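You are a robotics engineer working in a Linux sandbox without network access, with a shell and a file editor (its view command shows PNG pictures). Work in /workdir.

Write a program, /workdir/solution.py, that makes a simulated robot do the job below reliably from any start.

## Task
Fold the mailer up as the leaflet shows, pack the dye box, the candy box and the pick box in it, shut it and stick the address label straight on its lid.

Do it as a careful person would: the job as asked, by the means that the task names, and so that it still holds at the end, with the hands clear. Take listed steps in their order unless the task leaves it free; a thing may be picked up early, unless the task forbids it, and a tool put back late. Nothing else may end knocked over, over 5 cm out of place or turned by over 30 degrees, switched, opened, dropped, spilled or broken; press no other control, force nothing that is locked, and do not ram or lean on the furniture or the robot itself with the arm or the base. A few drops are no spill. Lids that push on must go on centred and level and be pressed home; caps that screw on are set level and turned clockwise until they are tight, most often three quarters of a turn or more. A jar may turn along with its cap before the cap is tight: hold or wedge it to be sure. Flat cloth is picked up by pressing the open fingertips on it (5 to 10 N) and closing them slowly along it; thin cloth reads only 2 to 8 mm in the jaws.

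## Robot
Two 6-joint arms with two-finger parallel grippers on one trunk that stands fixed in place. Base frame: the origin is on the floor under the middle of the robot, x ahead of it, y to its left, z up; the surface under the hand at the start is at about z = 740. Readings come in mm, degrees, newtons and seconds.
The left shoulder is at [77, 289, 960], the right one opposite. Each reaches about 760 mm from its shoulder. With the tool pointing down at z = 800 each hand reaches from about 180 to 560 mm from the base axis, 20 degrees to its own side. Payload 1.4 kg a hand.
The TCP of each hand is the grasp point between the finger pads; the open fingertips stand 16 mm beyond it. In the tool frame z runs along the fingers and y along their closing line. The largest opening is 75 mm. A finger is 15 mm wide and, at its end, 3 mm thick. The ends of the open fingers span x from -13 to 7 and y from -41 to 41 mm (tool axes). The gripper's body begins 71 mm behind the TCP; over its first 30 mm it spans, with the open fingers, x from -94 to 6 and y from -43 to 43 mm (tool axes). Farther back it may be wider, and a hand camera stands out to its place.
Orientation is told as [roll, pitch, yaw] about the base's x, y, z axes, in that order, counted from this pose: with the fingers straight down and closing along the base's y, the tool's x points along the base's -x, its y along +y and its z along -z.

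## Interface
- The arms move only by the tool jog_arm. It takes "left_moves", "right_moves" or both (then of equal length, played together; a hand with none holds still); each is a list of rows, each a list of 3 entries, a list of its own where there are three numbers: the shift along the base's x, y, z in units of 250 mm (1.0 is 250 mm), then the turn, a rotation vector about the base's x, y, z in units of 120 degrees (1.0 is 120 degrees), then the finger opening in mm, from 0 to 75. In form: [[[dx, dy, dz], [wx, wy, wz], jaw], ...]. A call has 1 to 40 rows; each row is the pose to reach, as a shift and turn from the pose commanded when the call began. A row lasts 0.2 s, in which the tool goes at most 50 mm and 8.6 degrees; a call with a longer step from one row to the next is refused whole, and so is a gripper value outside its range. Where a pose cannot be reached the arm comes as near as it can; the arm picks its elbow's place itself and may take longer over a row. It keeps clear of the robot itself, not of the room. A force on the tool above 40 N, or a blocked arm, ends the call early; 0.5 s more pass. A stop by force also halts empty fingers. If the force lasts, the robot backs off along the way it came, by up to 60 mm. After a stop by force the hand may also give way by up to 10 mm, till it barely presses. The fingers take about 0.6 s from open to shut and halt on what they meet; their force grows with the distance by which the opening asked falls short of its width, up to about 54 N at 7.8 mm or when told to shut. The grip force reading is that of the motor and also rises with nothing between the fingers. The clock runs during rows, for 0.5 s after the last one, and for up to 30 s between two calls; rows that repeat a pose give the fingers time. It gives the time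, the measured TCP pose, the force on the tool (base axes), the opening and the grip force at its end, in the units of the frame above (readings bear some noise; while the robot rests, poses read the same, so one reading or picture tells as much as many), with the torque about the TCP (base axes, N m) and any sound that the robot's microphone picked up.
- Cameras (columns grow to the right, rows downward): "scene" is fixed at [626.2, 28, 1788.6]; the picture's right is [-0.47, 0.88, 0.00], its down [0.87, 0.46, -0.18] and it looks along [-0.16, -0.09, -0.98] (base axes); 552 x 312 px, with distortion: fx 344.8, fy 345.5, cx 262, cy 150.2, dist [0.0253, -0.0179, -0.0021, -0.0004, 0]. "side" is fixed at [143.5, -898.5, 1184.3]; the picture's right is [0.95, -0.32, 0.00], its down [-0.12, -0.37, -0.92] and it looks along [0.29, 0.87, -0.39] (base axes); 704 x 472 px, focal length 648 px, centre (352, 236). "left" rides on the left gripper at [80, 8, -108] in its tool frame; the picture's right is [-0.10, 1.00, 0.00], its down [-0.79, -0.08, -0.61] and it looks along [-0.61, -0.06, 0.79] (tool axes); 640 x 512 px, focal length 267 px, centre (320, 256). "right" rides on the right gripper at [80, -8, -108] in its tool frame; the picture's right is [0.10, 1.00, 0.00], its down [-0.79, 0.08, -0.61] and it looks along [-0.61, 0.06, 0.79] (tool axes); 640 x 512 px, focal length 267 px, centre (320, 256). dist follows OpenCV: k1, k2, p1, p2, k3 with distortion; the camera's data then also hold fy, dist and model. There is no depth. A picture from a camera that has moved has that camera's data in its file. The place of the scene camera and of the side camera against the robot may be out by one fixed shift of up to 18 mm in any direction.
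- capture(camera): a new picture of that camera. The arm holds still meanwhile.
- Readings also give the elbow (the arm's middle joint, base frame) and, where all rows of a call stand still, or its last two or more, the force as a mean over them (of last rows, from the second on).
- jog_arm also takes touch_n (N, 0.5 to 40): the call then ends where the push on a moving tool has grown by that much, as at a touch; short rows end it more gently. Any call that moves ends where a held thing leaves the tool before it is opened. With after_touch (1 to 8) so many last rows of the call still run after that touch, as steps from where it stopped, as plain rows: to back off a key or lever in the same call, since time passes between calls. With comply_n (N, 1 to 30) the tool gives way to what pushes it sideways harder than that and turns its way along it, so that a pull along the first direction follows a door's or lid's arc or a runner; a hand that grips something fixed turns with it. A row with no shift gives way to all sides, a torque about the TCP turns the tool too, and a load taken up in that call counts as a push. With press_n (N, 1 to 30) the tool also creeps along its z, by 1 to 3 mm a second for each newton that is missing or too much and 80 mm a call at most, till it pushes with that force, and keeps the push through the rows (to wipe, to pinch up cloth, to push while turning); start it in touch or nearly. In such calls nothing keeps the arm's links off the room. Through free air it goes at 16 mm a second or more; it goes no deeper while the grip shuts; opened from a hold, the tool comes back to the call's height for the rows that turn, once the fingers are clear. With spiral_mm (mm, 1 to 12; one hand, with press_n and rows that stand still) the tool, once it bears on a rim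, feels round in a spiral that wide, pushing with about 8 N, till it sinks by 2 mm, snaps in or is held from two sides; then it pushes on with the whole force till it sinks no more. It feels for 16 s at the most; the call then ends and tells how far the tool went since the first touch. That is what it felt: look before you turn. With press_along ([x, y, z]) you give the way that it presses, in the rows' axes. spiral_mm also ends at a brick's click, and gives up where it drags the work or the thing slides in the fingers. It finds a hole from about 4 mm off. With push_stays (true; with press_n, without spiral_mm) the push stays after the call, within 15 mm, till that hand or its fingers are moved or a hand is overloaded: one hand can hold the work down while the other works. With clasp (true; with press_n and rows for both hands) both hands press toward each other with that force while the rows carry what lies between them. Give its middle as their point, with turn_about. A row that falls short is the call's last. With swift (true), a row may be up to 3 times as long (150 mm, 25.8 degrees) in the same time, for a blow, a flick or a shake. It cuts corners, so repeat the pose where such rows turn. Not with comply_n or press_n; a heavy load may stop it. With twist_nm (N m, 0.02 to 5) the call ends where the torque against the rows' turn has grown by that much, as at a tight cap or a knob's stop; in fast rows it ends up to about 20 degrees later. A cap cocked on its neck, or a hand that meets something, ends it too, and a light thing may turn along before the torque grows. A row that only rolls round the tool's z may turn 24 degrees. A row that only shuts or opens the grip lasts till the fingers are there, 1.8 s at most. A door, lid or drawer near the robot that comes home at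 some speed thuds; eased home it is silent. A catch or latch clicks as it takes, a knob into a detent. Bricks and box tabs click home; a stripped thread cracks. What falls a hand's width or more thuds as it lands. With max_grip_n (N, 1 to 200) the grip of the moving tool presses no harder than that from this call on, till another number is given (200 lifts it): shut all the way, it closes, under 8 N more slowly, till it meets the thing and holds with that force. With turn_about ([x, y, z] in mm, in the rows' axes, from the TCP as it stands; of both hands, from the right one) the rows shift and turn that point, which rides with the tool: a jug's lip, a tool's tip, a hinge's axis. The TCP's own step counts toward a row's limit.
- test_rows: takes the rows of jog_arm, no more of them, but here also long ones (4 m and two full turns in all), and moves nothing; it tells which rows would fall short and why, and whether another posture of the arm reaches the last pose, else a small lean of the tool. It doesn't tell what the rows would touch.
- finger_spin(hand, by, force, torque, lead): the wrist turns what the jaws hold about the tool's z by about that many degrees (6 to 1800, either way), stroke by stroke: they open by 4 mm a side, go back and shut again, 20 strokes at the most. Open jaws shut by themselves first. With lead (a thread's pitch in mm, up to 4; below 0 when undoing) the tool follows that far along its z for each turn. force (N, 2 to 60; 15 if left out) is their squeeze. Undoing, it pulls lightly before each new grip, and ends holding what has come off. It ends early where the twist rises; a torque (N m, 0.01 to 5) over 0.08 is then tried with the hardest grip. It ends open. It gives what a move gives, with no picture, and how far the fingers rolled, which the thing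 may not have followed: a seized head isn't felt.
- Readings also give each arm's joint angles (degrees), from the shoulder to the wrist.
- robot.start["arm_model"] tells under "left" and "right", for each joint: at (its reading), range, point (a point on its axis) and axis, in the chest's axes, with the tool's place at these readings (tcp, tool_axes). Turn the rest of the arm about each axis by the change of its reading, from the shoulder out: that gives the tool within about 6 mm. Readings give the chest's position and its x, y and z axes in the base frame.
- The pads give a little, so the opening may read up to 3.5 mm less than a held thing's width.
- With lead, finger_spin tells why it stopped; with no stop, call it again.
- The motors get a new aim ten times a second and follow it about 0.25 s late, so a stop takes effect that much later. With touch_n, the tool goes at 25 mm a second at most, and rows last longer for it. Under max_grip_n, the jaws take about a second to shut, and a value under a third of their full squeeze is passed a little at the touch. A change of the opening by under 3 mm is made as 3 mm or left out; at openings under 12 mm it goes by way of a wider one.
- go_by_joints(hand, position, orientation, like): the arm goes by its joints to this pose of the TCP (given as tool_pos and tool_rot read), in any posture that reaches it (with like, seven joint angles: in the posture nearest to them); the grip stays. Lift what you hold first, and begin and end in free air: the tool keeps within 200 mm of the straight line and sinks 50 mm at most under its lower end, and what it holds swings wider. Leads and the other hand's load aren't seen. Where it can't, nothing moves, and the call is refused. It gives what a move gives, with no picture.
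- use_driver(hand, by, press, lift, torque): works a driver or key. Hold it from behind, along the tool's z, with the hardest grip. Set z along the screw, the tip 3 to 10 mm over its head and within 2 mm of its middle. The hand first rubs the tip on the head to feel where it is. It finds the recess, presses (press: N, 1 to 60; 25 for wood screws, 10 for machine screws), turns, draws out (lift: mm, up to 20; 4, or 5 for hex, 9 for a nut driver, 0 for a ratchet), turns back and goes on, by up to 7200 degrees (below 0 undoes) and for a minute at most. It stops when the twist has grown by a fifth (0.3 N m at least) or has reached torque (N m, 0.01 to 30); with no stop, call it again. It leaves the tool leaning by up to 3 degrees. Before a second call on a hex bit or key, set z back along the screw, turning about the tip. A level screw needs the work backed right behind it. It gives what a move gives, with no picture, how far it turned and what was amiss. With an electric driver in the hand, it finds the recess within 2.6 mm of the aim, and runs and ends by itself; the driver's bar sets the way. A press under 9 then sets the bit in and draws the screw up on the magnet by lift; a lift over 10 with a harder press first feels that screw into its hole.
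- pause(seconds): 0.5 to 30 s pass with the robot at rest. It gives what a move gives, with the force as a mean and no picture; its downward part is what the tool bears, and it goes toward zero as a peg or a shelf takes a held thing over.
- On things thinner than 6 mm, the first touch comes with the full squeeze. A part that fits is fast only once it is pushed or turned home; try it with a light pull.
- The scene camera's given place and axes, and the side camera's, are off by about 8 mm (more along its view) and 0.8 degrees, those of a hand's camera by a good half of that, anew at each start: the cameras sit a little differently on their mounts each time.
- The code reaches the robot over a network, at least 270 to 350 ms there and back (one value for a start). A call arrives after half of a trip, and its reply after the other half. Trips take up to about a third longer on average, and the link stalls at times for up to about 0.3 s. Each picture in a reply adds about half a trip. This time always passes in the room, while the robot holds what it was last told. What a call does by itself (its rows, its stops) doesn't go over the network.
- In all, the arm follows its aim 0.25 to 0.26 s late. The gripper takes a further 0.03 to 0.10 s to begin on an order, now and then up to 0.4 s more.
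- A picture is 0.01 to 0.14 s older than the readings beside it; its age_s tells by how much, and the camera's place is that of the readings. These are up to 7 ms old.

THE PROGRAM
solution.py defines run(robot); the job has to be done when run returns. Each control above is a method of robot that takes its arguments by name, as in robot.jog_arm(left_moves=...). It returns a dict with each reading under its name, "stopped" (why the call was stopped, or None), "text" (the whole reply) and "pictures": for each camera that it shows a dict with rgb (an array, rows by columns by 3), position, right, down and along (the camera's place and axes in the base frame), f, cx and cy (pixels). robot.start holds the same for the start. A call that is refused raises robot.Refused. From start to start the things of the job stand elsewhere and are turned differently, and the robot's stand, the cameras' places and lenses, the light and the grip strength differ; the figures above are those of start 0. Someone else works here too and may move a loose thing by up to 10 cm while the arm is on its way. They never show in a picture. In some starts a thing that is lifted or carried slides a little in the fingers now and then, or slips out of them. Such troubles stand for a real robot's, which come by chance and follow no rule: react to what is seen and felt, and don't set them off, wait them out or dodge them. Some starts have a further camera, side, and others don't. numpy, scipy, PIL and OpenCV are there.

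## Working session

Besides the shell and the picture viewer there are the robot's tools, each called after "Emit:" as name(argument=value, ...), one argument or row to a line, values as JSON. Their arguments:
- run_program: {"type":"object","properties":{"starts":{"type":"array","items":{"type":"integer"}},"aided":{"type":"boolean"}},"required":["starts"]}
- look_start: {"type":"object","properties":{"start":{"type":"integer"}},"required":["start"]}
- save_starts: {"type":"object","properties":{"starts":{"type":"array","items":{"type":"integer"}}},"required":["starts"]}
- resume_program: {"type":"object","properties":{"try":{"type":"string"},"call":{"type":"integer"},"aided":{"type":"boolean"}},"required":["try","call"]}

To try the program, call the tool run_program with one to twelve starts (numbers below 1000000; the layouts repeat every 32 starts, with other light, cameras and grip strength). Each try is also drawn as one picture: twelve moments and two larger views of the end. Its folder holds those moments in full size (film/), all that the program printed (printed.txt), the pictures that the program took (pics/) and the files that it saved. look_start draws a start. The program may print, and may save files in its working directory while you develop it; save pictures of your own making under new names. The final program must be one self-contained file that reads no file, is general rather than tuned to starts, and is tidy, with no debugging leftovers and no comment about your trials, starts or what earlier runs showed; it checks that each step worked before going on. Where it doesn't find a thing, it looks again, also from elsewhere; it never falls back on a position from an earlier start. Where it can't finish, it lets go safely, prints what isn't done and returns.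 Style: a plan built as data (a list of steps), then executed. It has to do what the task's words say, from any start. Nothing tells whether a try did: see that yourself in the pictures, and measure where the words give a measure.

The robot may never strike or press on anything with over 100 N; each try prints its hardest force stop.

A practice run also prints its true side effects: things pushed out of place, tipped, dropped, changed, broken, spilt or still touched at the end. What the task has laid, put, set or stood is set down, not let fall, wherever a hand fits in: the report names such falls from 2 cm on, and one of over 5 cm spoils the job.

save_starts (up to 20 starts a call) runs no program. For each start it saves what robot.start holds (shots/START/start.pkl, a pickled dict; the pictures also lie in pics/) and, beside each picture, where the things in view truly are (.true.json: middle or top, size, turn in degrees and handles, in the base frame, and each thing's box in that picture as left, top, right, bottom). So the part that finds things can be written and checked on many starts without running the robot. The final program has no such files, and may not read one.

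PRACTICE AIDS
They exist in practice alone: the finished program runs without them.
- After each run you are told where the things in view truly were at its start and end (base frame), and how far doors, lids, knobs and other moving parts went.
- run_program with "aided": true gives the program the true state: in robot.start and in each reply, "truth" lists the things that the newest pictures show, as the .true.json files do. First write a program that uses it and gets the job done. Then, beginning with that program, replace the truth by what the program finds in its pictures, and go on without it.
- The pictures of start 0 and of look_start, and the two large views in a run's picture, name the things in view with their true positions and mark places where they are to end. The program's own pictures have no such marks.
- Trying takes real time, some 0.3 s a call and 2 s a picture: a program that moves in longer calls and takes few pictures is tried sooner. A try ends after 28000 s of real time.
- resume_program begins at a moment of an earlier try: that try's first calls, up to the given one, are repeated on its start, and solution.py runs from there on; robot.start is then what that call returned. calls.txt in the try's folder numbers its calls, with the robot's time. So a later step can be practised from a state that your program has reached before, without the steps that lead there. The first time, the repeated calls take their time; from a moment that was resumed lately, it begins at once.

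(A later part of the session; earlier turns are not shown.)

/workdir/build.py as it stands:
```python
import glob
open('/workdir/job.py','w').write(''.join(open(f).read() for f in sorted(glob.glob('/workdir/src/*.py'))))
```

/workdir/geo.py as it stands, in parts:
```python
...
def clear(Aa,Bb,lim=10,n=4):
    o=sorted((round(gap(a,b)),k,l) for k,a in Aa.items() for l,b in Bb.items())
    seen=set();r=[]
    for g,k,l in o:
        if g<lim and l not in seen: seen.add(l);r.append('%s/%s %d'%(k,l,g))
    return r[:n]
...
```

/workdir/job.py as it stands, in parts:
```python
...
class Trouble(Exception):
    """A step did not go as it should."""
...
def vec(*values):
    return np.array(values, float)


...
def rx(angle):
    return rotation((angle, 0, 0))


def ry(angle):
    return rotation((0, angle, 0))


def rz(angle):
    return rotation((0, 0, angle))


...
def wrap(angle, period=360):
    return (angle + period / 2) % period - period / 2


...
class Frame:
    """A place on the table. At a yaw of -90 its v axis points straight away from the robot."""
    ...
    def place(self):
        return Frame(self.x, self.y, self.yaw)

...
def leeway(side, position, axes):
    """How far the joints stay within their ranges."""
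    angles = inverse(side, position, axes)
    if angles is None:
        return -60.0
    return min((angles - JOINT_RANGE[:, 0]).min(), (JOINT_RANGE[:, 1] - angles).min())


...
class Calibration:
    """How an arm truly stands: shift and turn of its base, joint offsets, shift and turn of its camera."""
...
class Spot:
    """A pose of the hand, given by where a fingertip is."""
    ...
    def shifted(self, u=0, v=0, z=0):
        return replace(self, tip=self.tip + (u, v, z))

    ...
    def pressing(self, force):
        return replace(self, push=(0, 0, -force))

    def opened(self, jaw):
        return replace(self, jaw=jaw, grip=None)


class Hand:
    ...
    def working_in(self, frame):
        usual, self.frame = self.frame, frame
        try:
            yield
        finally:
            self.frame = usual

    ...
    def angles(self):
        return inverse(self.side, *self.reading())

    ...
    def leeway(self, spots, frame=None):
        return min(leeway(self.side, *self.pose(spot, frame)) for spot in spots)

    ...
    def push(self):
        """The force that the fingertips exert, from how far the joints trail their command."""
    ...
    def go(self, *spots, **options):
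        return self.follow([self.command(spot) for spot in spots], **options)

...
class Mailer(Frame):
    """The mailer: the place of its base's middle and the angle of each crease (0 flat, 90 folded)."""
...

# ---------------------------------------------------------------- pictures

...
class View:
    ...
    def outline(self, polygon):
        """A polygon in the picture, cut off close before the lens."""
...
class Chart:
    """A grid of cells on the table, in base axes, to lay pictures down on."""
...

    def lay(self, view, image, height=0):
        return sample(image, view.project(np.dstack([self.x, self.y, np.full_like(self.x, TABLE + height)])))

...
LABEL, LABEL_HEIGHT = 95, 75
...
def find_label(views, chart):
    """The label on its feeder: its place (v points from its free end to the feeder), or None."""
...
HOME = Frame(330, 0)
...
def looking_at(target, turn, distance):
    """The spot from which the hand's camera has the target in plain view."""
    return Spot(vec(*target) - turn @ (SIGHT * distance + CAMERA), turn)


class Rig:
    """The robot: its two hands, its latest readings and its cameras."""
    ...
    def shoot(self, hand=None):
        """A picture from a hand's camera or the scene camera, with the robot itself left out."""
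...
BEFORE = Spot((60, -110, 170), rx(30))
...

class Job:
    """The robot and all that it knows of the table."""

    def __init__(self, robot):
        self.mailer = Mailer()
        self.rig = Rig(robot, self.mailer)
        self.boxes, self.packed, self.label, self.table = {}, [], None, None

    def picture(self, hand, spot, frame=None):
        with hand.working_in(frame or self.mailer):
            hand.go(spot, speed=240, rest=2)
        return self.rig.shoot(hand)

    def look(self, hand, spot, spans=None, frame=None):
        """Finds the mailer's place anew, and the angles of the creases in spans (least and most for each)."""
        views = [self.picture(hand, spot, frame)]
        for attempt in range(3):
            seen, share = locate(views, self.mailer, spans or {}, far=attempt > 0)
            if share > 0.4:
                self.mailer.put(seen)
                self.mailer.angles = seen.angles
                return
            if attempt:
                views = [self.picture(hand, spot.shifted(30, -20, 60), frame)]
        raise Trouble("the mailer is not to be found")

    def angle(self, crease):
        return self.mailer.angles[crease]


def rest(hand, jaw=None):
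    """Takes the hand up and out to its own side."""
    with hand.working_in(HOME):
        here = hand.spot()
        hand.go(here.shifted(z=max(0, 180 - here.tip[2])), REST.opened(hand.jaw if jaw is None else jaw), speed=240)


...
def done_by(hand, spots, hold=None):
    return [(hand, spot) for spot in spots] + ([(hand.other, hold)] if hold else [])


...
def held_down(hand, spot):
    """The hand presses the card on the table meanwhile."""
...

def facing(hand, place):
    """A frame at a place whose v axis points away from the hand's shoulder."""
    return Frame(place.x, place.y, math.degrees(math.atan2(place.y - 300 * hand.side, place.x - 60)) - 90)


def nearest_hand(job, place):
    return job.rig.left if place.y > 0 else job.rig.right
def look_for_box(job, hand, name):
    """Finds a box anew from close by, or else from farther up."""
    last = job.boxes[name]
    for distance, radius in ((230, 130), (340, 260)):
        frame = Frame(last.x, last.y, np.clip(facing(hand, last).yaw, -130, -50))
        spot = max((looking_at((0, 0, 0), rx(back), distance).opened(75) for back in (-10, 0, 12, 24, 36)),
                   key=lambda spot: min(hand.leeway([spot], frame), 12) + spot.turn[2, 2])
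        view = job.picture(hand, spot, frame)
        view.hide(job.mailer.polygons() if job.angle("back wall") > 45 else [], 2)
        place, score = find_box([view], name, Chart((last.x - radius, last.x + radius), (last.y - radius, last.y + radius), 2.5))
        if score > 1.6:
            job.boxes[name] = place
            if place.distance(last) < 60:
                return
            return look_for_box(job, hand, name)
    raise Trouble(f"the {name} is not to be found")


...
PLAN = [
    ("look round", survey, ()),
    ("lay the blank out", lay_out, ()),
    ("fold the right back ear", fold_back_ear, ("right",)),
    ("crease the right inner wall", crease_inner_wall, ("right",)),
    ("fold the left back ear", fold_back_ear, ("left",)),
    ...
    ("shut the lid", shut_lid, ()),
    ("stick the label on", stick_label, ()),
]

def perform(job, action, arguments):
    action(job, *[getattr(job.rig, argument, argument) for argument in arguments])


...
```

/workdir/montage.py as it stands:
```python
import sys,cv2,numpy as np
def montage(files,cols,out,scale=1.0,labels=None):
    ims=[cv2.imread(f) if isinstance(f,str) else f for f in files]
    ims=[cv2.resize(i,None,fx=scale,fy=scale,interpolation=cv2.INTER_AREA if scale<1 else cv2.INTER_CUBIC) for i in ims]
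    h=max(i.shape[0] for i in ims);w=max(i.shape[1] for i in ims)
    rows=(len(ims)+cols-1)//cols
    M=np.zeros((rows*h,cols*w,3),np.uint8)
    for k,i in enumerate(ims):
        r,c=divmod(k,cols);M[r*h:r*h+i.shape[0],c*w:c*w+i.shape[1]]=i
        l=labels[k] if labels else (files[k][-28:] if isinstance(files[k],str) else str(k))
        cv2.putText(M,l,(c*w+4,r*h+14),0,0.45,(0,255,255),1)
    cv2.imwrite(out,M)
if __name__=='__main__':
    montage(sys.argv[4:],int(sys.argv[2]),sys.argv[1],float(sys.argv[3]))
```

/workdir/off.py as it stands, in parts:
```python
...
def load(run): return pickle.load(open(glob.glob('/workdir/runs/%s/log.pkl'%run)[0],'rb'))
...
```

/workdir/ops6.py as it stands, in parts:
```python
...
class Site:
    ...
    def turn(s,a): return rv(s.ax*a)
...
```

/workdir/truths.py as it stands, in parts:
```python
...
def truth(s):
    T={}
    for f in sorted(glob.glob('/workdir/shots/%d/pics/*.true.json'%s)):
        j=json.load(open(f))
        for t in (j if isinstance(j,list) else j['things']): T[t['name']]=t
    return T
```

```bash
cd /workdir; ls runs/108_start0/pics | head -8; head -5 runs/106_start28/calls.txt | cut -c1-200; python3 - <<'E'
import json,glob
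j=json.load(open(sorted(glob.glob('/workdir/shots/28/pics/*scene*.true.json'))[0]))
for t in (j if isinstance(j,list) else j['things']):
    if t['name'] in('mailer','mailer lid','address label','pick box') or not t['name'].startswith('mailer'): print(t)
E
cat > src/l_label.py <<'E'


# ---------------------------------------------------------------- the label

LID_TOP = 72
ON_LABEL = Spot((34, 12, LID_TOP), ry(25))


def label_hold(lean, jaw=0, peeled=0):
    """The fingers on both faces of the label's free corner, in the label's frame."""
    tip = vec(16, 0, LABEL_HEIGHT) + ry(-peeled) @ (vec(18, -16, 0) + rx(lean) @ (0, 0, 15))
    return Spot(tip, ry(-peeled) @ rx(lean) @ rz(90), jaw)


def label_on_lid(above, jaw=0, back=0):
    """The same hold, with the label over the middle of the lid."""
    return Spot(vec(34, -20 - back, LID_TOP + above) + rx(68) @ (0, 0, 15), rx(68) @ rz(90), jaw)


def labelling_work(job):
    return done_by(job.rig.right, [label_on_lid(1), label_on_lid(60, back=40)], ON_LABEL)


def look_for_label(job, hand):
    """Finds the label on its feeder anew from close by, or else from farther up."""
    last = job.label
    for distance, radius in ((200, 130), (300, 260)):
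        view = job.picture_of(hand, last, LABEL_HEIGHT, distance)
        job.label, score = find_label([view], Chart.around(last, radius, 2.0))
        if score > 0.8:
            return look_for_label(job, hand) if job.label.distance(last) > 50 else None
        job.label = last
    raise Trouble("the label is not to be found")


def take_label(job):
    """Pinches the label's free corner and peels it off the feeder."""
    hand = job.rig.right
    rest(hand.other)
    look_for_label(job, hand)

    def spots(lean):
        around = label_hold(lean, 44)
        return [around.shifted(v=-40, z=70), around.shifted(v=-35), around, label_hold(lean, peeled=20)]

    lean = max(range(40, 76, 5), key=lambda lean: min(hand.leeway(spots(lean), job.label), 8) - abs(lean - 55) / 10)
    with hand.working_in(job.label):
        hand.go(*spots(lean)[:2], rest=1)
        hand.go(label_hold(lean, 44), speed=50, rest=2)
        hand.go(label_hold(lean), rest=6, max_grip_n=200)
        hand.go(label_hold(lean, peeled=10), label_hold(lean, peeled=20).shifted(z=4), speed=10, spin=10, rest=2)
        hand.go(label_hold(lean, peeled=20).shifted(z=25), label_hold(lean).shifted(v=-20, z=90), speed=30)


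def stick_label(job):
    """Lays the label on the lid. The left hand holds it down while the right one draws out from under it."""
    left, right = job.rig.hands
    job.look(left, BEFORE.shifted(z=60))
    rest(left)
    right.go(label_on_lid(100), speed=120)
    right.go(label_on_lid(55), speed=60, rest=3)
    right.go(label_on_lid(8), speed=20, rest=2)
    right.go(label_on_lid(1).pressing(2), speed=20, rest=4)
    with held_down(left, ON_LABEL.pressing(10)):
        right.go(label_on_lid(3, 10), rest=4)
        right.go(label_on_lid(13, 10, 25), speed=20, rest=2)
        right.go(label_on_lid(60, 10, 40))
    rest(right)


def press_label(job):
    hand = job.rig.right
    job.look(hand, BEFORE.shifted(z=60))
    spots = [Spot((u, v, LID_TOP + 1), rx(10)) for v in (0, 32, -32) for u in (0, 32, -32)]
    hand.go(spots[0].shifted(z=50))
    for spot in spots:
        hand.go(spot.shifted(z=14), speed=80)
        hand.go(spot.shifted(z=4), spot.pressing(9), speed=40, rest=3)
        hand.go(spot.shifted(z=14), speed=80)
    rest(hand)
E
python3 - <<'E'
import re
def sub(f,a,b):
    s=open(f).read();assert a in s,(f,a);open(f,'w').write(s.replace(a,b,1))
sub('src/z_plan.py','''    ("stick the label on", stick_label, ()),
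''','''    ("take the label", take_label, ()),
    ("stick the label on", stick_label, ()),
    ("press the label down", press_label, ()),
''')
sub('src/d_view.py','''    def lay(self, view, image, height=0):''','''    @classmethod
    def around(cls, place, radius, cell):
        return cls((place.x - radius, place.x + radius), (place.y - radius, place.y + radius), cell)

    def lay(self, view, image, height=0):''')
sub('src/j_pack.py','''def facing(hand, place):
    """A frame at a place whose v axis points away from the hand's shoulder."""
    return Frame(place.x, place.y, math.degrees(math.atan2(place.y - 300 * hand.side, place.x - 60)) - 90)


''','')
sub('src/j_pack.py','''        frame = Frame(last.x, last.y, np.clip(facing(hand, last).yaw, -130, -50))
        spot = max((looking_at((0, 0, 0), rx(back), distance).opened(75) for back in (-10, 0, 12, 24, 36)),
                   key=lambda spot: min(hand.leeway([spot], frame), 12) + spot.turn[2, 2])
        view = job.picture(hand, spot, frame)
''','''        view = job.picture_of(hand, last, 0, distance)
''')
sub('src/j_pack.py','Chart((last.x - radius, last.x + radius), (last.y - radius, last.y + radius), 2.5)','Chart.around(last, radius, 2.5)')
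sub('src/f_survey.py','''class Job:''','''def facing(hand, place):
    """A frame at a place whose v axis points away from the hand's shoulder."""
    return Frame(place.x, place.y, math.degrees(math.atan2(place.y - 300 * hand.side, place.x - 60)) - 90)


class Job:''')
sub('src/f_survey.py','''    def look(self,''','''    def picture_of(self, hand, place, height, distance):
        """A picture of something on the table, from as steeply above as the hand gets."""
        frame = Frame(place.x, place.y, np.clip(facing(hand, place).yaw, -130, -50))
        spot = max((looking_at((0, 0, height), rx(back), distance).opened(75) for back in (-10, 0, 12, 24, 36, 48)),
                   key=lambda spot: min(hand.leeway([spot], frame), 12) + spot.turn[2, 2])
        return self.picture(hand, spot, frame)

    def look(self,''')
E
cat > dev.py <<'E'
"""development wrapper: logging and truth (not part of the final program)"""
import sys,pickle,time,traceback,os,glob,re
sys.path.insert(0,'/workdir')
import numpy as np
import job
from job import *
np.set_printoptions(precision=1,suppress=True,linewidth=200)
T={};NOW={};PICS=[];MOVES=[];LOOKS=[];N=[0];J=[None];CFG=dict(override=False,last=99,verbose=False)
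RUN=os.path.basename(os.getcwd());START=int(RUN.split('start')[-1].split('_')[0]) if 'start' in RUN else -1
def short(n): return ''.join(w[0] for w in n.split()).upper()
_call=Rig.call
def call(self,control,**a):
    N[0]+=1
    r=_call(self,control,**a)
    read={k:v for k,v in self.last.items() if k not in('pictures','truth','text')}
    if control=='capture':
        NOW.clear()
        for t in r.get('truth') or []: T[t['name']]=NOW[t['name']]=t
        PICS.append(dict(cam=a['camera'],pic={k:v for k,v in r['pictures'][a['camera']].items() if k!='rgb'},read=read,n=N[0],truth=r.get('truth'),
                         png=cv2.imencode('.png',r['pictures'][a['camera']]['rgb'])[1],mailer=copy.deepcopy(J[0].mailer) if J[0] else None))
    else: MOVES.append(dict(n=N[0],control=control,kw={k:v for k,v in a.items() if not k.endswith('moves')},read=read,aim={h.name:h.aim for h in self.hands},
                            where=[f.name+':%d'%f.lineno for f in traceback.extract_stack()[-8:-1] if f.filename.endswith('job.py')]))
    if r.get('heard') and 'click' not in r['heard']: print('   heard',N[0],r['heard'][:60])
    return r
Rig.call=call
def true_angles(src=None): return {k[7:]:t['now'] for k,t in (src or NOW).items() if k.startswith('mailer ') and 'now' in t}
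_locate=job.locate
def locate(views,mailer,spans,*a,**k):
    t0=time.process_time();seen,share=_locate(views,mailer,spans,*a,**k);tr=true_angles()
    LOOKS.append(dict(pic=len(PICS)-1,prior=copy.deepcopy(mailer),spans=spans,args=(a,k),seen=copy.deepcopy(seen),share=share,cpu=time.process_time()-t0))
    bad=[n for n in spans if n in tr and abs(tr[n]-seen.angles[n])>5]
    if bad or share<.55 or CFG['verbose']: print('   look',len(PICS)-1,'n',N[0],'share %.2f'%share,' '.join('%s %.0f/%.0f'%(short(n),seen.angles[n],tr.get(n,np.nan)) for n in spans))
    if CFG['override']:
        for n in bad: seen.angles[n]=tr[n]
    return seen,share
job.locate=locate
def save(**k):
    j=J[0];pickle.dump(dict(pics=PICS,moves=MOVES,looks=LOOKS,cal={h.name:h.calibration.values for h in j.rig.hands},wood={h.name:h.wood for h in j.rig.hands},**k),open('log.pkl','wb'))
def keep(j,i):
    robot,last=j.rig.robot,j.rig.last;j.rig.robot=None;j.rig.last={k:v for k,v in last.items() if k not in('pictures','truth')}
    os.makedirs('/workdir/states',exist_ok=True)
    pickle.dump((j,i,N[0],T),open('/workdir/states/%s_%02d_%d_%.1f.pkl'%(RUN,i,N[0],last['time']),'wb'));j.rig.robot,j.rig.last=robot,last
def restore(robot):
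    t=robot.start['time'];c=[]
    for f in glob.glob('/workdir/states/*_start%d_*.pkl'%START):
        c.append((abs(float(f[:-4].split('_')[-1])-t),f))
    f=min(c)[1];j,i,N[0],tt=pickle.load(open(f,'rb'));T.update(tt);j.rig.robot,j.rig.last=robot,robot.start
    print('resumed',os.path.basename(f),'dt %.1f'%min(c)[0]);return j,i
def state(j):
    m=j.mailer;t=T.get('mailer');s='M %.0f,%.0f,%.0f'%(m.x,m.y,m.yaw)
    if t: s+=' d%.0f,%.0f,%.0f'%(m.x-t['centre'][0],m.y-t['centre'][1],wrap(m.yaw-t['yaw']))
    return s
def main(robot,**cfg):
    CFG.update(cfg);first=0
    if robot.start['time']>1: j,first=restore(robot)
    else: j=Job(robot)
    J[0]=j;old=true_angles(T) if T else {};t0=time.time()
    try:
        for i,step in list(enumerate(PLAN))[first:CFG['last']+1]:
            if i>first: keep(j,i)
            perform(j,*step[1:]);new=true_angles(T) if T else {}
            print(i,step[1].__name__,'n%d t%.0f'%(N[0],j.rig.last['time']),state(j),' '.join('%s=%.0f'%(short(k),v) for k,v in new.items() if abs(v-old.get(k,0))>3));old=new
        keep(j,i+1)
    except Exception as e:
        print('FAILED',i,'n',N[0],repr(e)[:250],[f.name+':%d'%f.lineno for f in traceback.extract_tb(e.__traceback__)][2:])
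    for c in ('scene','side'):
        try: j.rig.call('capture',camera=c)
        except Trouble: pass
    print('end',state(j),' '.join('%s=%.0f'%(short(k),v) for k,v in true_angles(T).items() if abs(v)>3),'real %.0f'%(time.time()-t0));save()
E
cat > solution.py <<'E'
import sys
sys.path.insert(0,'/workdir')
import dev
def run(robot): dev.main(robot,override=True)
E
python3 build.py; python3 -c "import dev"; python3 -m pyflakes job.py 2>&1 | head
```

```text
000_left.json
000_left.png
000_right.json
000_right.png
000_scene.json
000_scene.png
000_side.json
000_side.png
1 0.9 s go_by_joints
2 2.0 s go_by_joints
3 6.0 s jog_arm
4 7.4 s jog_arm
5 10.9 s jog_arm
{'name': 'mailer', 'centre': [398.0, -48.0, 741.0], 'size': [206.0, 118.0, 3.0], 'yaw': -91.0, 'tilt': 0, 'foot_top_z': [740.0, 743.0], 'box': [206, 136, 264, 173]}
{'name': 'dye box', 'centre': [297.0, 176.0, 748.0], 'size': [85.0, 52.0, 16.0], 'yaw': -103.0, 'tilt': 0, 'foot_top_z': [740.0, 756.0], 'box': [163, 181, 189, 197]}
{'name': 'candy box', 'centre': [419.0, 259.0, 748.0], 'size': [80.0, 50.0, 16.0], 'yaw': -114.0, 'tilt': 0, 'foot_top_z': [740.0, 756.0]}
{'name': 'pick box', 'centre': [312.0, -389.0, 748.0], 'size': [90.0, 45.0, 16.0], 'yaw': 175.0, 'tilt': 0, 'foot_top_z': [740.0, 756.0], 'box': [323, 154, 337, 179]}
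{'name': 'address label', 'centre': [557.0, -285.0, 815.0], 'size': [95.0, 95.0, 0.0], 'yaw': -121.0, 'tilt': 0, 'foot_top_z': [814.0, 816.0], 'box': [278, 82, 312, 117]}
python3.13: No module named pyflakes
```

Emit:
run_program(
  starts=[28,7,18,25],
  aided=true,
)

```text
start 28: the program ran to its end; ended at 630 s after 315 calls; force stops 0; side effects: none; picture: runs/109_start28/film.png
truly, at the start (base frame, mm): mailer middle [398.0, -48.0, 741.0], turned -91.0 degrees; dye box middle [297.0, 176.0, 748.0], turned -103.0 degrees; mailer inside top [402.0, -48.0, 743.0], turned -91.0 degrees; candy box middle [419.0, 259.0, 748.0], turned -114.0 degrees; pick box middle [312.0, -389.0, 748.0], turned 175.0 degrees; address label middle [557.0, -285.0, 815.0], turned -121.0 degrees; mailer left front ear middle [308.0, 79.0, 741.0], turned to -0.0 degrees (shut 90.0, open 0.0); mailer right front ear middle [303.0, -173.0, 741.0], turned to -0.0 degrees (shut 90.0, open 0.0); mailer right outer wall middle [396.0, -187.0, 741.0], turned to -0.0 degrees (shut 90.0, open 0.0); mailer right wall top middle [395.0, -225.0, 741.0], turned to 0.0 degrees (shut 90.0, open 0.0); mailer left wall top middle [401.0, 128.0, 741.0], turned to 0.0 degrees (shut 90.0, open 0.0); mailer left outer wall middle [400.0, 90.0, 741.0], turned to -0.0 degrees (shut 90.0, open 0.0); mailer right inner wall middle [395.0, -263.0, 741.0], turned to 0.0 degrees (shut 90.0, open 0.0); mailer left inner wall middle [402.0, 166.0, 741.0], turned to 0.0 degrees (shut 90.0, open 0.0); mailer right back ear middle [489.0, -176.0, 741.0], turned to 0.0 degrees (shut 90.0, open 0.0); mailer front wall middle [304.0, -47.0, 741.0], turned to 0.0 degrees (shut 90.0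, open 0.0)
truly, at the end (base frame, mm): mailer middle [376.0, -29.0, 742.0], turned -86.0 degrees; dye box middle [531.0, 222.0, 748.0], turned 90.0 degrees; mailer inside top [380.0, -29.0, 743.0], turned -86.0 degrees; candy box middle [636.0, 242.0, 748.0], turned -179.0 degrees; pick box middle [312.0, -389.0, 748.0], turned 175.0 degrees; address label middle [557.0, -285.0, 815.0], turned -121.0 degrees; mailer front wall middle [283.0, -35.0, 749.0], turned to 12.8 degrees (shut 90.0, open 0.0); mailer right front ear middle [292.0, -161.0, 749.0], turned to 0.3 degrees (shut 90.0, open 0.0); mailer right outer wall middle [385.0, -168.0, 742.0], turned to 0.6 degrees (shut 90.0, open 0.0); mailer right wall top middle [387.0, -206.0, 743.0], turned to -0.8 degrees (shut 90.0, open 0.0); fresh egg middle [318.0, 356.0, 772.0], turned -90.0 degrees; fresh egg middle [390.0, 356.0, 772.0], turned -90.0 degrees; mailer right back ear middle [475.0, -125.0, 768.0], turned to 86.9 degrees (shut 90.0, open 0.0); fresh egg middle [318.0, 418.0, 772.0], turned -90.0 degrees; mailer right inner wall middle [389.0, -242.0, 753.0], turned to 18.5 degrees (shut 90.0, open 0.0); fresh egg middle [390.0, 418.0, 772.0], turned -90.0 degrees
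truly, parts that move: mailer left front ear turns from 90 (shut) to 0 (open) degrees: -0 at the start, -0 to 0.2 on the way, 0.2 at the end; mailer right front ear turns from 90 (shut) to 0 (open) degrees: -0 at the start, -0 to 0.3 on the way, 0.3 at the end; mailer right outer wall turns from 90 (shut) to 0 (open) degrees: -0 at the start, -0.1 to 1.5 on the way, 0.6 at the end; mailer right wall top turns from 90 (shut) to 0 (open) degrees: 0 at the start, -0.9 to 0.8 on the way, -0.8 at the end; mailer left wall top turns from 90 (shut) to 0 (open) degrees: 0 at the start, -1.3 to 3.3 on the way, -1.3 at the end; mailer left outer wall turns from 90 (shut) to 0 (open) degrees: -0 at the start, -0.1 to 0.6 on the way, 0.1 at the end; mailer right inner wall turns from 90 (shut) to 0 (open) degrees: 0 at the start, 0 to 45.5 on the way, 18.5 at the end; mailer left inner wall turns from 90 (shut) to 0 (open) degrees: 0 at the start, -0.1 to 43.2 on the way, 16.7 at the end
0 survey n47 t72 M 395,-48,-91 d-3,0,0 
1 lay_out n123 t231 M 373,-36,-90 d-2,0,-0 LBE=59
2 fold_back_ear n181 t359 M 376,-36,-86 d-1,-0,0 RBE=87
3 crease_inner_wall n193 t381 M 368,-34,-84 d-4,0,0 RIW=19
4 fold_back_ear n208 t412 M 369,-35,-84 d-3,-1,0 LBE=87
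5 crease_inner_wall n220 t434 M 364,-36,-85 d-4,-0,0 LIW=17
FAILED 6 n 313 Trouble('the front wall does not come up') ['fold_front_wall:1495', 'raise_leaf:1384']
end M 374,-29,-86 d-2,0,-0 RIW=18 RBE=87 FW=13 LIW=17 LBE=87 real 703

start 7: the program ran to its end; ended at 246 s after 133 calls; force stops 0; side effects: ec cup3 tipped; ec beaker tipped; ec beaker was pushed out of place; ec cup3 was pushed out of place; ec cup2 was pushed out of place; picture: runs/109_start7/film.png
truly, at the start (base frame, mm): mailer middle [313.0, -97.0, 741.0], turned -90.0 degrees; dye box middle [461.0, 221.0, 748.0], turned 178.0 degrees; mailer inside top [317.0, -97.0, 743.0], turned -90.0 degrees; candy box middle [470.0, 99.0, 748.0], turned -95.0 degrees; pick box middle [462.0, -398.0, 748.0], turned -116.0 degrees; address label middle [569.0, -409.0, 815.0], turned -86.0 degrees; fresh egg middle [268.0, 430.0, 772.0], turned -90.0 degrees; fresh egg middle [268.0, 368.0, 772.0], turned -90.0 degrees; fresh egg middle [340.0, 430.0, 772.0], turned -90.0 degrees; fresh egg middle [340.0, 368.0, 772.0], turned -90.0 degrees; fresh egg middle [268.0, 306.0, 772.0], turned -90.0 degrees; pulp tray middle [304.0, 368.0, 749.0], turned -90.0 degrees; fresh egg middle [340.0, 306.0, 772.0], turned -90.0 degrees; rack handle middle [257.0, 505.0, 762.0], turned -90.0 degrees; water beaker middle [382.0, 488.0, 773.0], turned -90.0 degrees; mailer right wall top middle [312.0, -273.0, 741.0], turned to 0.0 degrees (shut 90.0, open 0.0)
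truly, at the end (base frame, mm): mailer middle [313.0, -97.0, 741.0], turned -90.0 degrees; dye box middle [595.0, 190.0, 748.0], turned -180.0 degrees; mailer inside top [317.0, -97.0, 743.0], turned -90.0 degrees; candy box middle [236.0, 210.0, 748.0], turned 93.0 degrees; pick box middle [462.0, -398.0, 748.0], turned -116.0 degrees; address label middle [569.0, -409.0, 815.0], turned -86.0 degrees; poaching cup middle [477.0, 562.0, 764.0], turned -8.0 degrees; poaching cup middle [448.0, 518.0, 756.0], turned -112.0 degrees; water beaker middle [334.0, 521.0, 755.0], turned 90.0 degrees; egg cooker base middle [336.0, 641.0, 768.0], turned -95.0 degrees; cooker lid middle [487.0, 378.0, 778.0], turned -88.0 degrees; fresh egg middle [340.0, 430.0, 772.0], turned -90.0 degrees; mailer right inner wall middle [311.0, -311.0, 741.0], turned to 0.0 degrees (shut 90.0, open 0.0); mailer right wall top middle [312.0, -273.0, 741.0], turned to 0.0 degrees (shut 90.0, open 0.0); mailer right outer wall middle [312.0, -235.0, 741.0], turned to -0.0 degrees (shut 90.0, open 0.0); rack handle middle [257.0, 505.0, 762.0], turned -90.0 degrees
truly, parts that move: mailer right wall top turns from 90 (shut) to 0 (open) degrees: 0 at the start, 0 to 0 on the way, 0 at the end; mailer right inner wall turns from 90 (shut) to 0 (open) degrees: 0 at the start, 0 to 0 on the way, 0 at the end; mailer right outer wall turns from 90 (shut) to 0 (open) degrees: -0 at the start, -0 to -0 on the way, -0 at the end; mailer right back ear turns from 90 (shut) to 0 (open) degrees: 0 at the start, 0 to 0 on the way, 0 at the end; mailer right lid wing turns from 90 (shut) to 0 (open) degrees: 0 at the start, 0 to 0 on the way, 0 at the end; mailer left outer wall turns from 90 (shut) to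 0 (open) degrees: -0 at the start, -0 to -0 on the way, -0 at the end; mailer left back ear turns from 90 (shut) to 0 (open) degrees: 0 at the start, 0 to 0 on the way, 0 at the end; mailer back wall turns from 90 (shut) to 0 (open) degrees: -0 at the start, -0 to -0 on the way, -0 at the end
0 survey n47 t72 M 308,-114,-92 d-5,-17,-2 
   heard 84 thud
   heard 98 thud
   heard 105 thud
   heard 119 thud
FAILED 1 n 131 Trouble('the pick box cannot be set aside') ['lay_out:1454', 'park_boxes:1778', 'park_box:1753']
end M 308,-114,-92 d-5,-17,-2  real 262

start 18: the program ran to its end; ended at 351 s after 188 calls; force stops 1, the hardest at 40 N; side effects: pk box back is still touched; picture: runs/109_start18/film.png
truly, at the start (base frame, mm): mailer middle [354.0, -52.0, 741.0], turned -74.0 degrees; dye box middle [370.0, 246.0, 748.0], turned -12.0 degrees; mailer inside top [357.0, -51.0, 743.0], turned -74.0 degrees; candy box middle [491.0, 242.0, 748.0], turned -127.0 degrees; pick box middle [468.0, -352.0, 748.0], turned 160.0 degrees; address label middle [573.0, -320.0, 815.0], turned -86.0 degrees; mailer left outer wall middle [315.0, 81.0, 741.0], turned to -0.0 degrees (shut 90.0, open 0.0); mailer left wall top middle [305.0, 118.0, 741.0], turned to 0.0 degrees (shut 90.0, open 0.0); mailer left inner wall middle [294.0, 154.0, 741.0], turned to 0.0 degrees (shut 90.0, open 0.0); mailer left back ear middle [408.0, 95.0, 741.0], turned to 0.0 degrees (shut 90.0, open 0.0); mailer left front ear middle [230.0, 43.0, 741.0], turned to -0.0 degrees (shut 90.0, open 0.0); mailer back wall middle [444.0, -27.0, 741.0], turned to -0.0 degrees (shut 90.0, open 0.0); mailer front wall middle [263.0, -78.0, 741.0], turned to 0.0 degrees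 (shut 90.0, open 0.0); mailer left lid wing middle [500.0, 112.0, 741.0], turned to 0.0 degrees (shut 90.0, open 0.0); mailer lid middle [533.0, -1.0, 741.0], turned to -0.0 degrees (shut 90.0, open 0.0); mailer right outer wall middle [392.0, -186.0, 741.0], turned to -0.0 degrees (shut 90.0, open 0.0)
truly, at the end (base frame, mm): mailer middle [345.0, -60.0, 742.0], turned -92.0 degrees; dye box middle [572.0, 200.0, 748.0], turned -120.0 degrees; mailer inside top [349.0, -60.0, 743.0], turned -92.0 degrees; candy box middle [491.0, 242.0, 748.0], turned -127.0 degrees; pick box middle [470.0, -365.0, 748.0], turned 172.0 degrees; address label middle [573.0, -320.0, 815.0], turned -86.0 degrees; mailer left back ear middle [441.0, 60.0, 756.0], turned to 33.7 degrees (shut 90.0, open 0.0); mailer left outer wall middle [349.0, 79.0, 742.0], turned to 0.1 degrees (shut 90.0, open 0.0); mailer left wall top middle [350.0, 117.0, 742.0], turned to -0.0 degrees (shut 90.0, open 0.0); mailer back wall middle [439.0, -62.0, 741.0], turned to -0.0 degrees (shut 90.0, open 0.0); mailer left lid wing middle [535.0, 53.0, 742.0], turned to 0.2 degrees (shut 90.0, open 0.0); mailer left inner wall middle [351.0, 155.0, 742.0], turned to 0.0 degrees (shut 90.0, open 0.0); mailer lid middle [532.0, -65.0, 742.0], turned to 0.2 degrees (shut 90.0, open 0.0); mailer left front ear middle [256.0, 69.0, 742.0], turned to 0.1 degrees (shut 90.0, open 0.0); mailer front wall middle [252.0, -57.0, 742.0], turned to 0.1 degrees (shut 90.0, open 0.0); mailer right back ear middle [435.0, -164.0, 768.0], turned to 86.2 degrees (shut 90.0, open 0.0)
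truly, parts that move: mailer left outer wall turns from 90 (shut) to 0 (open) degrees: -0 at the start, -0 to 0.1 on the way, 0.1 at the end; mailer left wall top turns from 90 (shut) to 0 (open) degrees: 0 at the start, 0 to 0 on the way, -0 at the end; mailer left inner wall turns from 90 (shut) to 0 (open) degrees: 0 at the start, 0 to 0 on the way, 0 at the end; mailer left back ear turns from 90 (shut) to 0 (open) degrees: 0 at the start, 0 to 69.6 on the way, 33.7 at the end; mailer left front ear turns from 90 (shut) to 0 (open) degrees: -0 at the start, -0 to 0.1 on the way, 0.1 at the end; mailer back wall turns from 90 (shut) to 0 (open) degrees: -0 at the start, -0.1 to 0.2 on the way, -0 at the end; mailer front wall turns from 90 (shut) to 0 (open) degrees: 0 at the start, 0 to 0.1 on the way, 0.1 at the end; mailer left lid wing turns from 90 (shut) to 0 (open) degrees: 0 at the start, 0 to 0.2 on the way, 0.2 at the end
0 survey n51 t76 M 352,-56,-74 d-2,-4,-0 
1 lay_out n140 t257 M 351,-57,-89 d-0,-3,-0 RBE=66
2 fold_back_ear n156 t288 M 351,-57,-89 d0,-3,-0 RBE=86
3 crease_inner_wall n168 t310 M 345,-58,-88 d-1,-5,-1 RIW=18
FAILED 4 n 186 Trouble('the left hand was stopped: stopped in row 2 (left hand): the force on the tool passed its limit at 40 N (the readings are from after the stop); the commanded pose is now the measured one') ['fold_back_ear:1463', 'raise_leaf:1383', 'stroke:1359', 'go:343', 'follow:364', 'send:384']
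end M 348,-63,-88 d3,-3,4 LBE=34 RIW=18 RBE=86 real 393

start 25: the program ran to its end; ended at 474 s after 247 calls; force stops 1, the hardest at 40 N; side effects: pk box is still touched; pk box front is still touched; picture: runs/109_start25/film.png
truly, at the start (base frame, mm): mailer middle [381.0, -57.0, 741.0], turned -88.0 degrees; dye box middle [292.0, 290.0, 748.0], turned 80.0 degrees; mailer inside top [385.0, -57.0, 743.0], turned -88.0 degrees; candy box middle [541.0, 200.0, 748.0], turned 72.0 degrees; pick box middle [265.0, -307.0, 748.0], turned 70.0 degrees; address label middle [562.0, -318.0, 815.0], turned -86.0 degrees; mailer left front ear middle [284.0, 67.0, 741.0], turned to -0.0 degrees (shut 90.0, open 0.0); mailer left outer wall middle [376.0, 82.0, 741.0], turned to -0.0 degrees (shut 90.0, open 0.0); mailer left wall top middle [375.0, 120.0, 741.0], turned to 0.0 degrees (shut 90.0, open 0.0); mailer left inner wall middle [374.0, 158.0, 741.0], turned to 0.0 degrees (shut 90.0, open 0.0); mailer front wall middle [287.0, -60.0, 741.0], turned to 0.0 degrees (shut 90.0, open 0.0); mailer left back ear middle [469.0, 72.0, 741.0], turned to 0.0 degrees (shut 90.0, open 0.0); mailer right front ear middle [292.0, -186.0, 741.0], turned to -0.0 degrees (shut 90.0, open 0.0); mailer right wall top middle [386.0, -234.0, 741.0], turned to 0.0 degrees (shut 90.0, open 0.0); mailer right outer wall middle [385.0, -195.0, 741.0], turned to -0.0 degrees (shut 90.0, open 0.0); mailer right inner wall middle [387.0, -271.0, 741.0], turned to 0.0 degrees (shut 90.0, open 0.0)
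truly, at the end (base frame, mm): mailer middle [398.0, -63.0, 742.0], turned -93.0 degrees; dye box middle [292.0, 290.0, 748.0], turned 80.0 degrees; mailer inside top [402.0, -64.0, 743.0], turned -93.0 degrees; candy box middle [541.0, 200.0, 748.0], turned 72.0 degrees; pick box middle [426.0, -372.0, 748.0], turned -1.0 degrees; address label middle [562.0, -318.0, 815.0], turned -86.0 degrees; mailer front wall middle [309.0, -58.0, 758.0], turned to 28.0 degrees (shut 90.0, open 0.0); mailer right front ear middle [302.0, -184.0, 757.0], turned to 0.3 degrees (shut 90.0, open 0.0); mailer right outer wall middle [390.0, -202.0, 742.0], turned to 0.6 degrees (shut 90.0, open 0.0); mailer right wall top middle [388.0, -240.0, 742.0], turned to -0.5 degrees (shut 90.0, open 0.0); mailer right inner wall middle [386.0, -276.0, 753.0], turned to 18.3 degrees (shut 90.0, open 0.0); mailer left front ear middle [317.0, 68.0, 757.0], turned to 0.1 degrees (shut 90.0, open 0.0); mailer right back ear middle [485.0, -170.0, 768.0], turned to 87.1 degrees (shut 90.0, open 0.0); fresh egg middle [340.0, 406.0, 772.0], turned -90.0 degrees; mailer back wall middle [492.0, -69.0, 742.0], turned to -0.1 degrees (shut 90.0, open 0.0); fresh egg middle [268.0, 406.0, 772.0], turned -90.0 degrees
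truly, parts that move: mailer left front ear turns from 90 (shut) to 0 (open) degrees: -0 at the start, -0 to 0.2 on the way, 0.1 at the end; mailer left outer wall turns from 90 (shut) to 0 (open) degrees: -0 at the start, -0.1 to 0.3 on the way, 0.1 at the end; mailer left wall top turns from 90 (shut) to 0 (open) degrees: 0 at the start, -1.1 to 0.8 on the way, -1.1 at the end; mailer left inner wall turns from 90 (shut) to 0 (open) degrees: 0 at the start, 0 to 46 on the way, 18.4 at the end; mailer front wall turns from 90 (shut) to 0 (open) degrees: 0 at the start, 0 to 59.4 on the way, 28 at the end; mailer left back ear turns from 90 (shut) to 0 (open) degrees: 0 at the start, 0 to 159.6 on the way, 88 at the end; mailer right front ear turns from 90 (shut) to 0 (open) degrees: -0 at the start, -0 to 0.3 on the way, 0.3 at the end; mailer right wall top turns from 90 (shut) to 0 (open) degrees: 0 at the start, -0.6 to 0.7 on the way, -0.5 at the end
0 survey n47 t71 M 383,-58,-89 d2,-1,-1 
1 lay_out n69 t119 M 383,-58,-89 d2,-1,-1 
2 fold_back_ear n110 t205 M 385,-57,-84 d2,-1,0 RBE=88
3 crease_inner_wall n131 t245 M 386,-59,-84 d2,-4,-0 RIW=19
4 fold_back_ear n173 t333 M 393,-62,-88 d3,-2,-0 LBE=88
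5 crease_inner_wall n186 t355 M 387,-62,-90 d1,-1,0 LIW=18
FAILED 6 n 245 Trouble('the right hand was stopped: stopped in row 5 (right hand): the force on the tool passed its limit at 40 N (the readings are from after the stop); the commanded pose is now the measured one') ['fold_front_wall:1495', 'raise_leaf:1383', 'stroke:1352', 'go:343', 'follow:364', 'send:384']
end M 402,-64,-94 d4,-1,-1 LIW=18 RIW=18 RBE=87 LBE=88 FW=28 real 545
```

View /workdir/runs/109_start7/film.png

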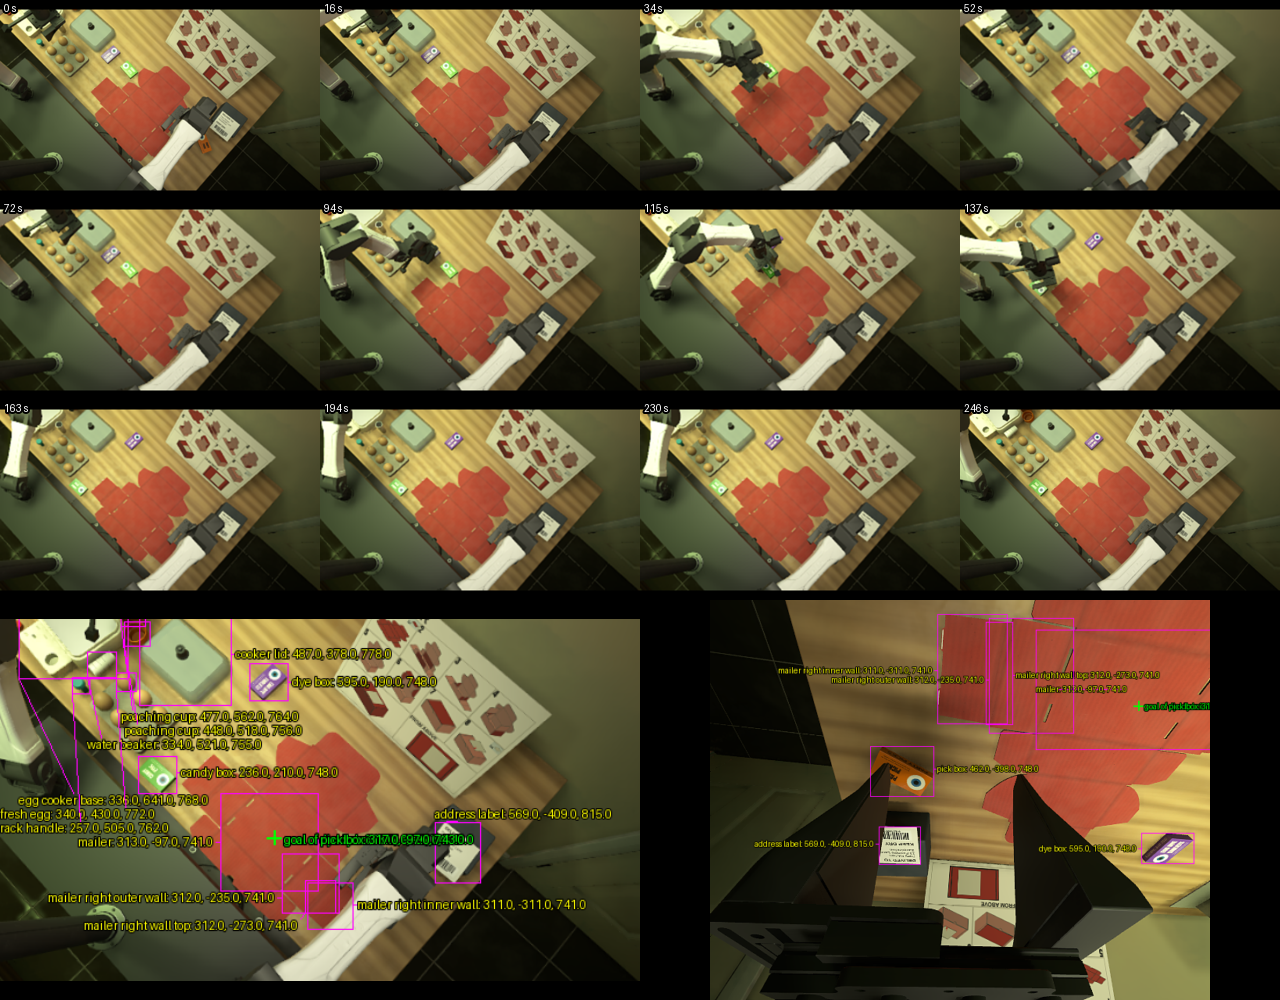

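```bash
cd /workdir; cat > off.py <<'E'
"""offline helpers (development only)"""
import sys,pickle,glob,time
sys.path.insert(0,'/workdir')
import numpy as np,cv2,job,truths
from job import *
from montage import montage
np.set_printoptions(precision=1,suppress=True,linewidth=200)
class Fake:
    class Refused(Exception): pass
    def __init__(s,read): s.start=read
    def capture(s,camera): return {**s.p['read'],'pictures':{camera:{'rgb':rgb(s.p),**s.p['pic']}}}
def rgb(p): return cv2.imdecode(p['png'],1) if 'png' in p else p['pic']['rgb']
def load(run): return pickle.load(open(glob.glob('/workdir/runs/%s/log.pkl'%run)[0],'rb'))
def rig_of(L=None,m=None,cal=True):
    read=L['pics'][0]['read'] if L else pickle.load(open('/workdir/shots/28/start.pkl','rb'))
    rig=Rig(Fake(read),m or Mailer())
    if L and 'cal' in L and cal:
        for h in rig.hands: h.calibration=Calibration(h.side,L['cal'][h.name]);h.wood=L.get('wood',{}).get(h.name)
    return rig
def view_of(rig,p):
    rig.robot.p=p;return rig.shoot(getattr(rig,p['cam'],None))
def true_blank(s):
    t=truths.truth(s%32)['mailer'];return Mailer(*t['centre'][:2],t['yaw'])
def drawn(view,polys,col=(0,255,255),im=None,s=1):
    if im is None:
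        im=view.rgb[...,::-1].copy();im[view.open==0]//=2;im=cv2.resize(im,None,fx=s,fy=s,interpolation=cv2.INTER_CUBIC)
    for p in polys:
        o=view.outline(p)
        if len(o): cv2.polylines(im,[(((o+.5)*s-.5)*8).astype(np.int32)],True,col,1,cv2.LINE_AA,3)
    return im
def survey108(s):
    L=load('108_start%d'%s);L['cal'],b=pickle.load(open('/workdir/v/cal108.pkl','rb'))[s];b=Mailer(*b);rig=rig_of(L,b)
    return rig,b,[view_of(rig,p) for p in L['pics'] if p['cam']!='scene']
def state(run,i):
    j,i,n,T=pickle.load(open(glob.glob('/workdir/states/%s_%02d_*.pkl'%(run,i))[0],'rb'));j.rig.robot=Fake(j.rig.last);return j
def angles(p): return {t['name'][7:]:t['now'] for t in p['truth'] or [] if t['name'].startswith('mailer ') and 'now' in t}
def moves(run,a,b,hand=None):
    """print the calls a..b: fingertip in the mailer's frame, push, opening"""
    L=load(run);rig=rig_of(L);ms=L['moves']
    for k,m in enumerate(ms):
        if a<=m['n']<=b:
            looks=[l for l in L['looks'] if L['pics'][l['pic']]['n']<m['n']]
            fr=looks[-1]['seen'] if looks else HOME;rig.last=m['read'];nxt=ms[min(k+1,len(ms)-1)];s=''
            for h in rig.hands:
                moved=k==0 or np.abs(vec(*m['read'][h.name+'_tool_pos'])-ms[k-1]['read'][h.name+'_tool_pos']).max()>.5 or abs(m['read'][h.name+'_opening']-ms[k-1]['read'][h.name+'_opening'])>.5
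                if (hand is None and moved) or h.name==hand:
                    h.frame=fr;h.aim=nxt['aim'][h.name];sp=h.spot()
                    s+=' %s tip %s jaw %.1f push %s F %s'%(h.name[0],sp.tip.round(1),h.opening,h.push().round(),vec(*m['read'][h.name+'_contact_force']).round())
            print(m['n'],'%.0f'%m['read']['time'],[w for w in m['where'] if w.split(':')[0] not in('go','follow','send','call')][-1],s,m['read'].get('heard') or '',str(m['read']['stopped'] or '')[:40])
E
python3 - <<'E'
from off import *
L=load('109_start7')
for m in L['moves']:
    if m['read'].get('heard'): print(m['n'],m['where'],m['read']['left_tool_pos'],m['read']['left_tool_rot'],m['read']['right_tool_pos'],m['read']['heard'])
for k,v in L['cal'].items(): print(k,(v-Calibration.USUAL)/Calibration.SPREAD)
for p in L['pics']:
    print(p['n'],p['cam'],[(t['name'],t['centre'],t.get('tilt')) for t in p['truth'] if 'beaker' in t['name'] or 'cup' in t['name']][:4]) if p['cam']=='left' else 0
E
```

```text
84 ['park_box:1743', 'look_for_box:1661', 'picture_of:1043', 'picture:1035', 'go:343', 'follow:364', 'send:373'] [558.6, 588.6, 850.8] [-1.5, -37.1, 29.4] [340.7, -327.2, 956.5] thud
98 ['park_box:1743', 'look_for_box:1661', 'picture_of:1043', 'picture:1035', 'go:343', 'follow:364', 'send:373'] [568.0, 587.1, 851.8] [-1.4, -37.2, 28.6] [340.7, -327.2, 956.5] thud
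105 ['park_box:1743', 'look_for_box:1661', 'picture_of:1043', 'picture:1035', 'go:343', 'follow:364', 'send:373'] [575.6, 608.7, 852.5] [-1.5, -37.2, 30.3] [340.8, -327.3, 956.5] thud
119 ['park_box:1743', 'look_for_box:1661', 'picture_of:1043', 'picture:1035', 'go:343', 'follow:364', 'send:373'] [557.7, 607.3, 849.8] [-1.7, -37.3, 31.1] [340.9, -327.4, 956.5] thud
left [ 1.  -5.5 -0.3 -0.1 -1.4 -2.   2.6  1.3  0.1  0.6  1.4 -0.2 -1.8  0.7  1.2  0.   0.3 -0.2]
right [-0.2 -3.4 -0.7 -0.7 -0.7 -2.6 -3.3  0.1  1.6  0.8 -2.3 -1.1 -3.1  1.1  2.8 -1.5 -1.9 -0.3]
3 left []
5 left []
15 left []
17 left []
19 left []
21 left []
23 left []
25 left []
27 left []
50 left []
61 left []
64 left []
75 left []
78 left [('poaching cup', [592.0, 595.0, 756.0], 0), ('poaching cup', [517.0, 550.0, 756.0], 0), ('water beaker', [382.0, 488.0, 773.0], 0)]
85 left [('poaching cup', [599.0, 589.0, 756.0], 0), ('poaching cup', [517.0, 550.0, 756.0], 0), ('water beaker', [382.0, 488.0, 773.0], 0)]
92 left [('poaching cup', [600.0, 590.0, 756.0], 0), ('poaching cup', [517.0, 550.0, 756.0], 0), ('water beaker', [382.0, 488.0, 773.0], 0)]
99 left [('poaching cup', [609.0, 612.0, 756.0], 0), ('poaching cup', [517.0, 550.0, 756.0], 0), ('water beaker', [382.0, 488.0, 773.0], 0)]
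106 left [('poaching cup', [593.0, 608.0, 756.0], 0), ('poaching cup', [517.0, 550.0, 756.0], 0), ('water beaker', [382.0, 488.0, 773.0], 0)]
113 left [('poaching cup', [591.0, 613.0, 756.0], 0), ('poaching cup', [517.0, 550.0, 756.0], 0), ('water beaker', [382.0, 488.0, 773.0], 0)]
120 left [('poaching cup', [593.0, 615.0, 756.0], 0), ('poaching cup', [517.0, 550.0, 756.0], 0), ('water beaker', [382.0, 488.0, 773.0], 0)]
127 left [('poaching cup', [548.0, 587.0, 771.0], 139), ('poaching cup', [516.0, 549.0, 756.0], 0), ('water beaker', [382.0, 488.0, 773.0], 0)]
```

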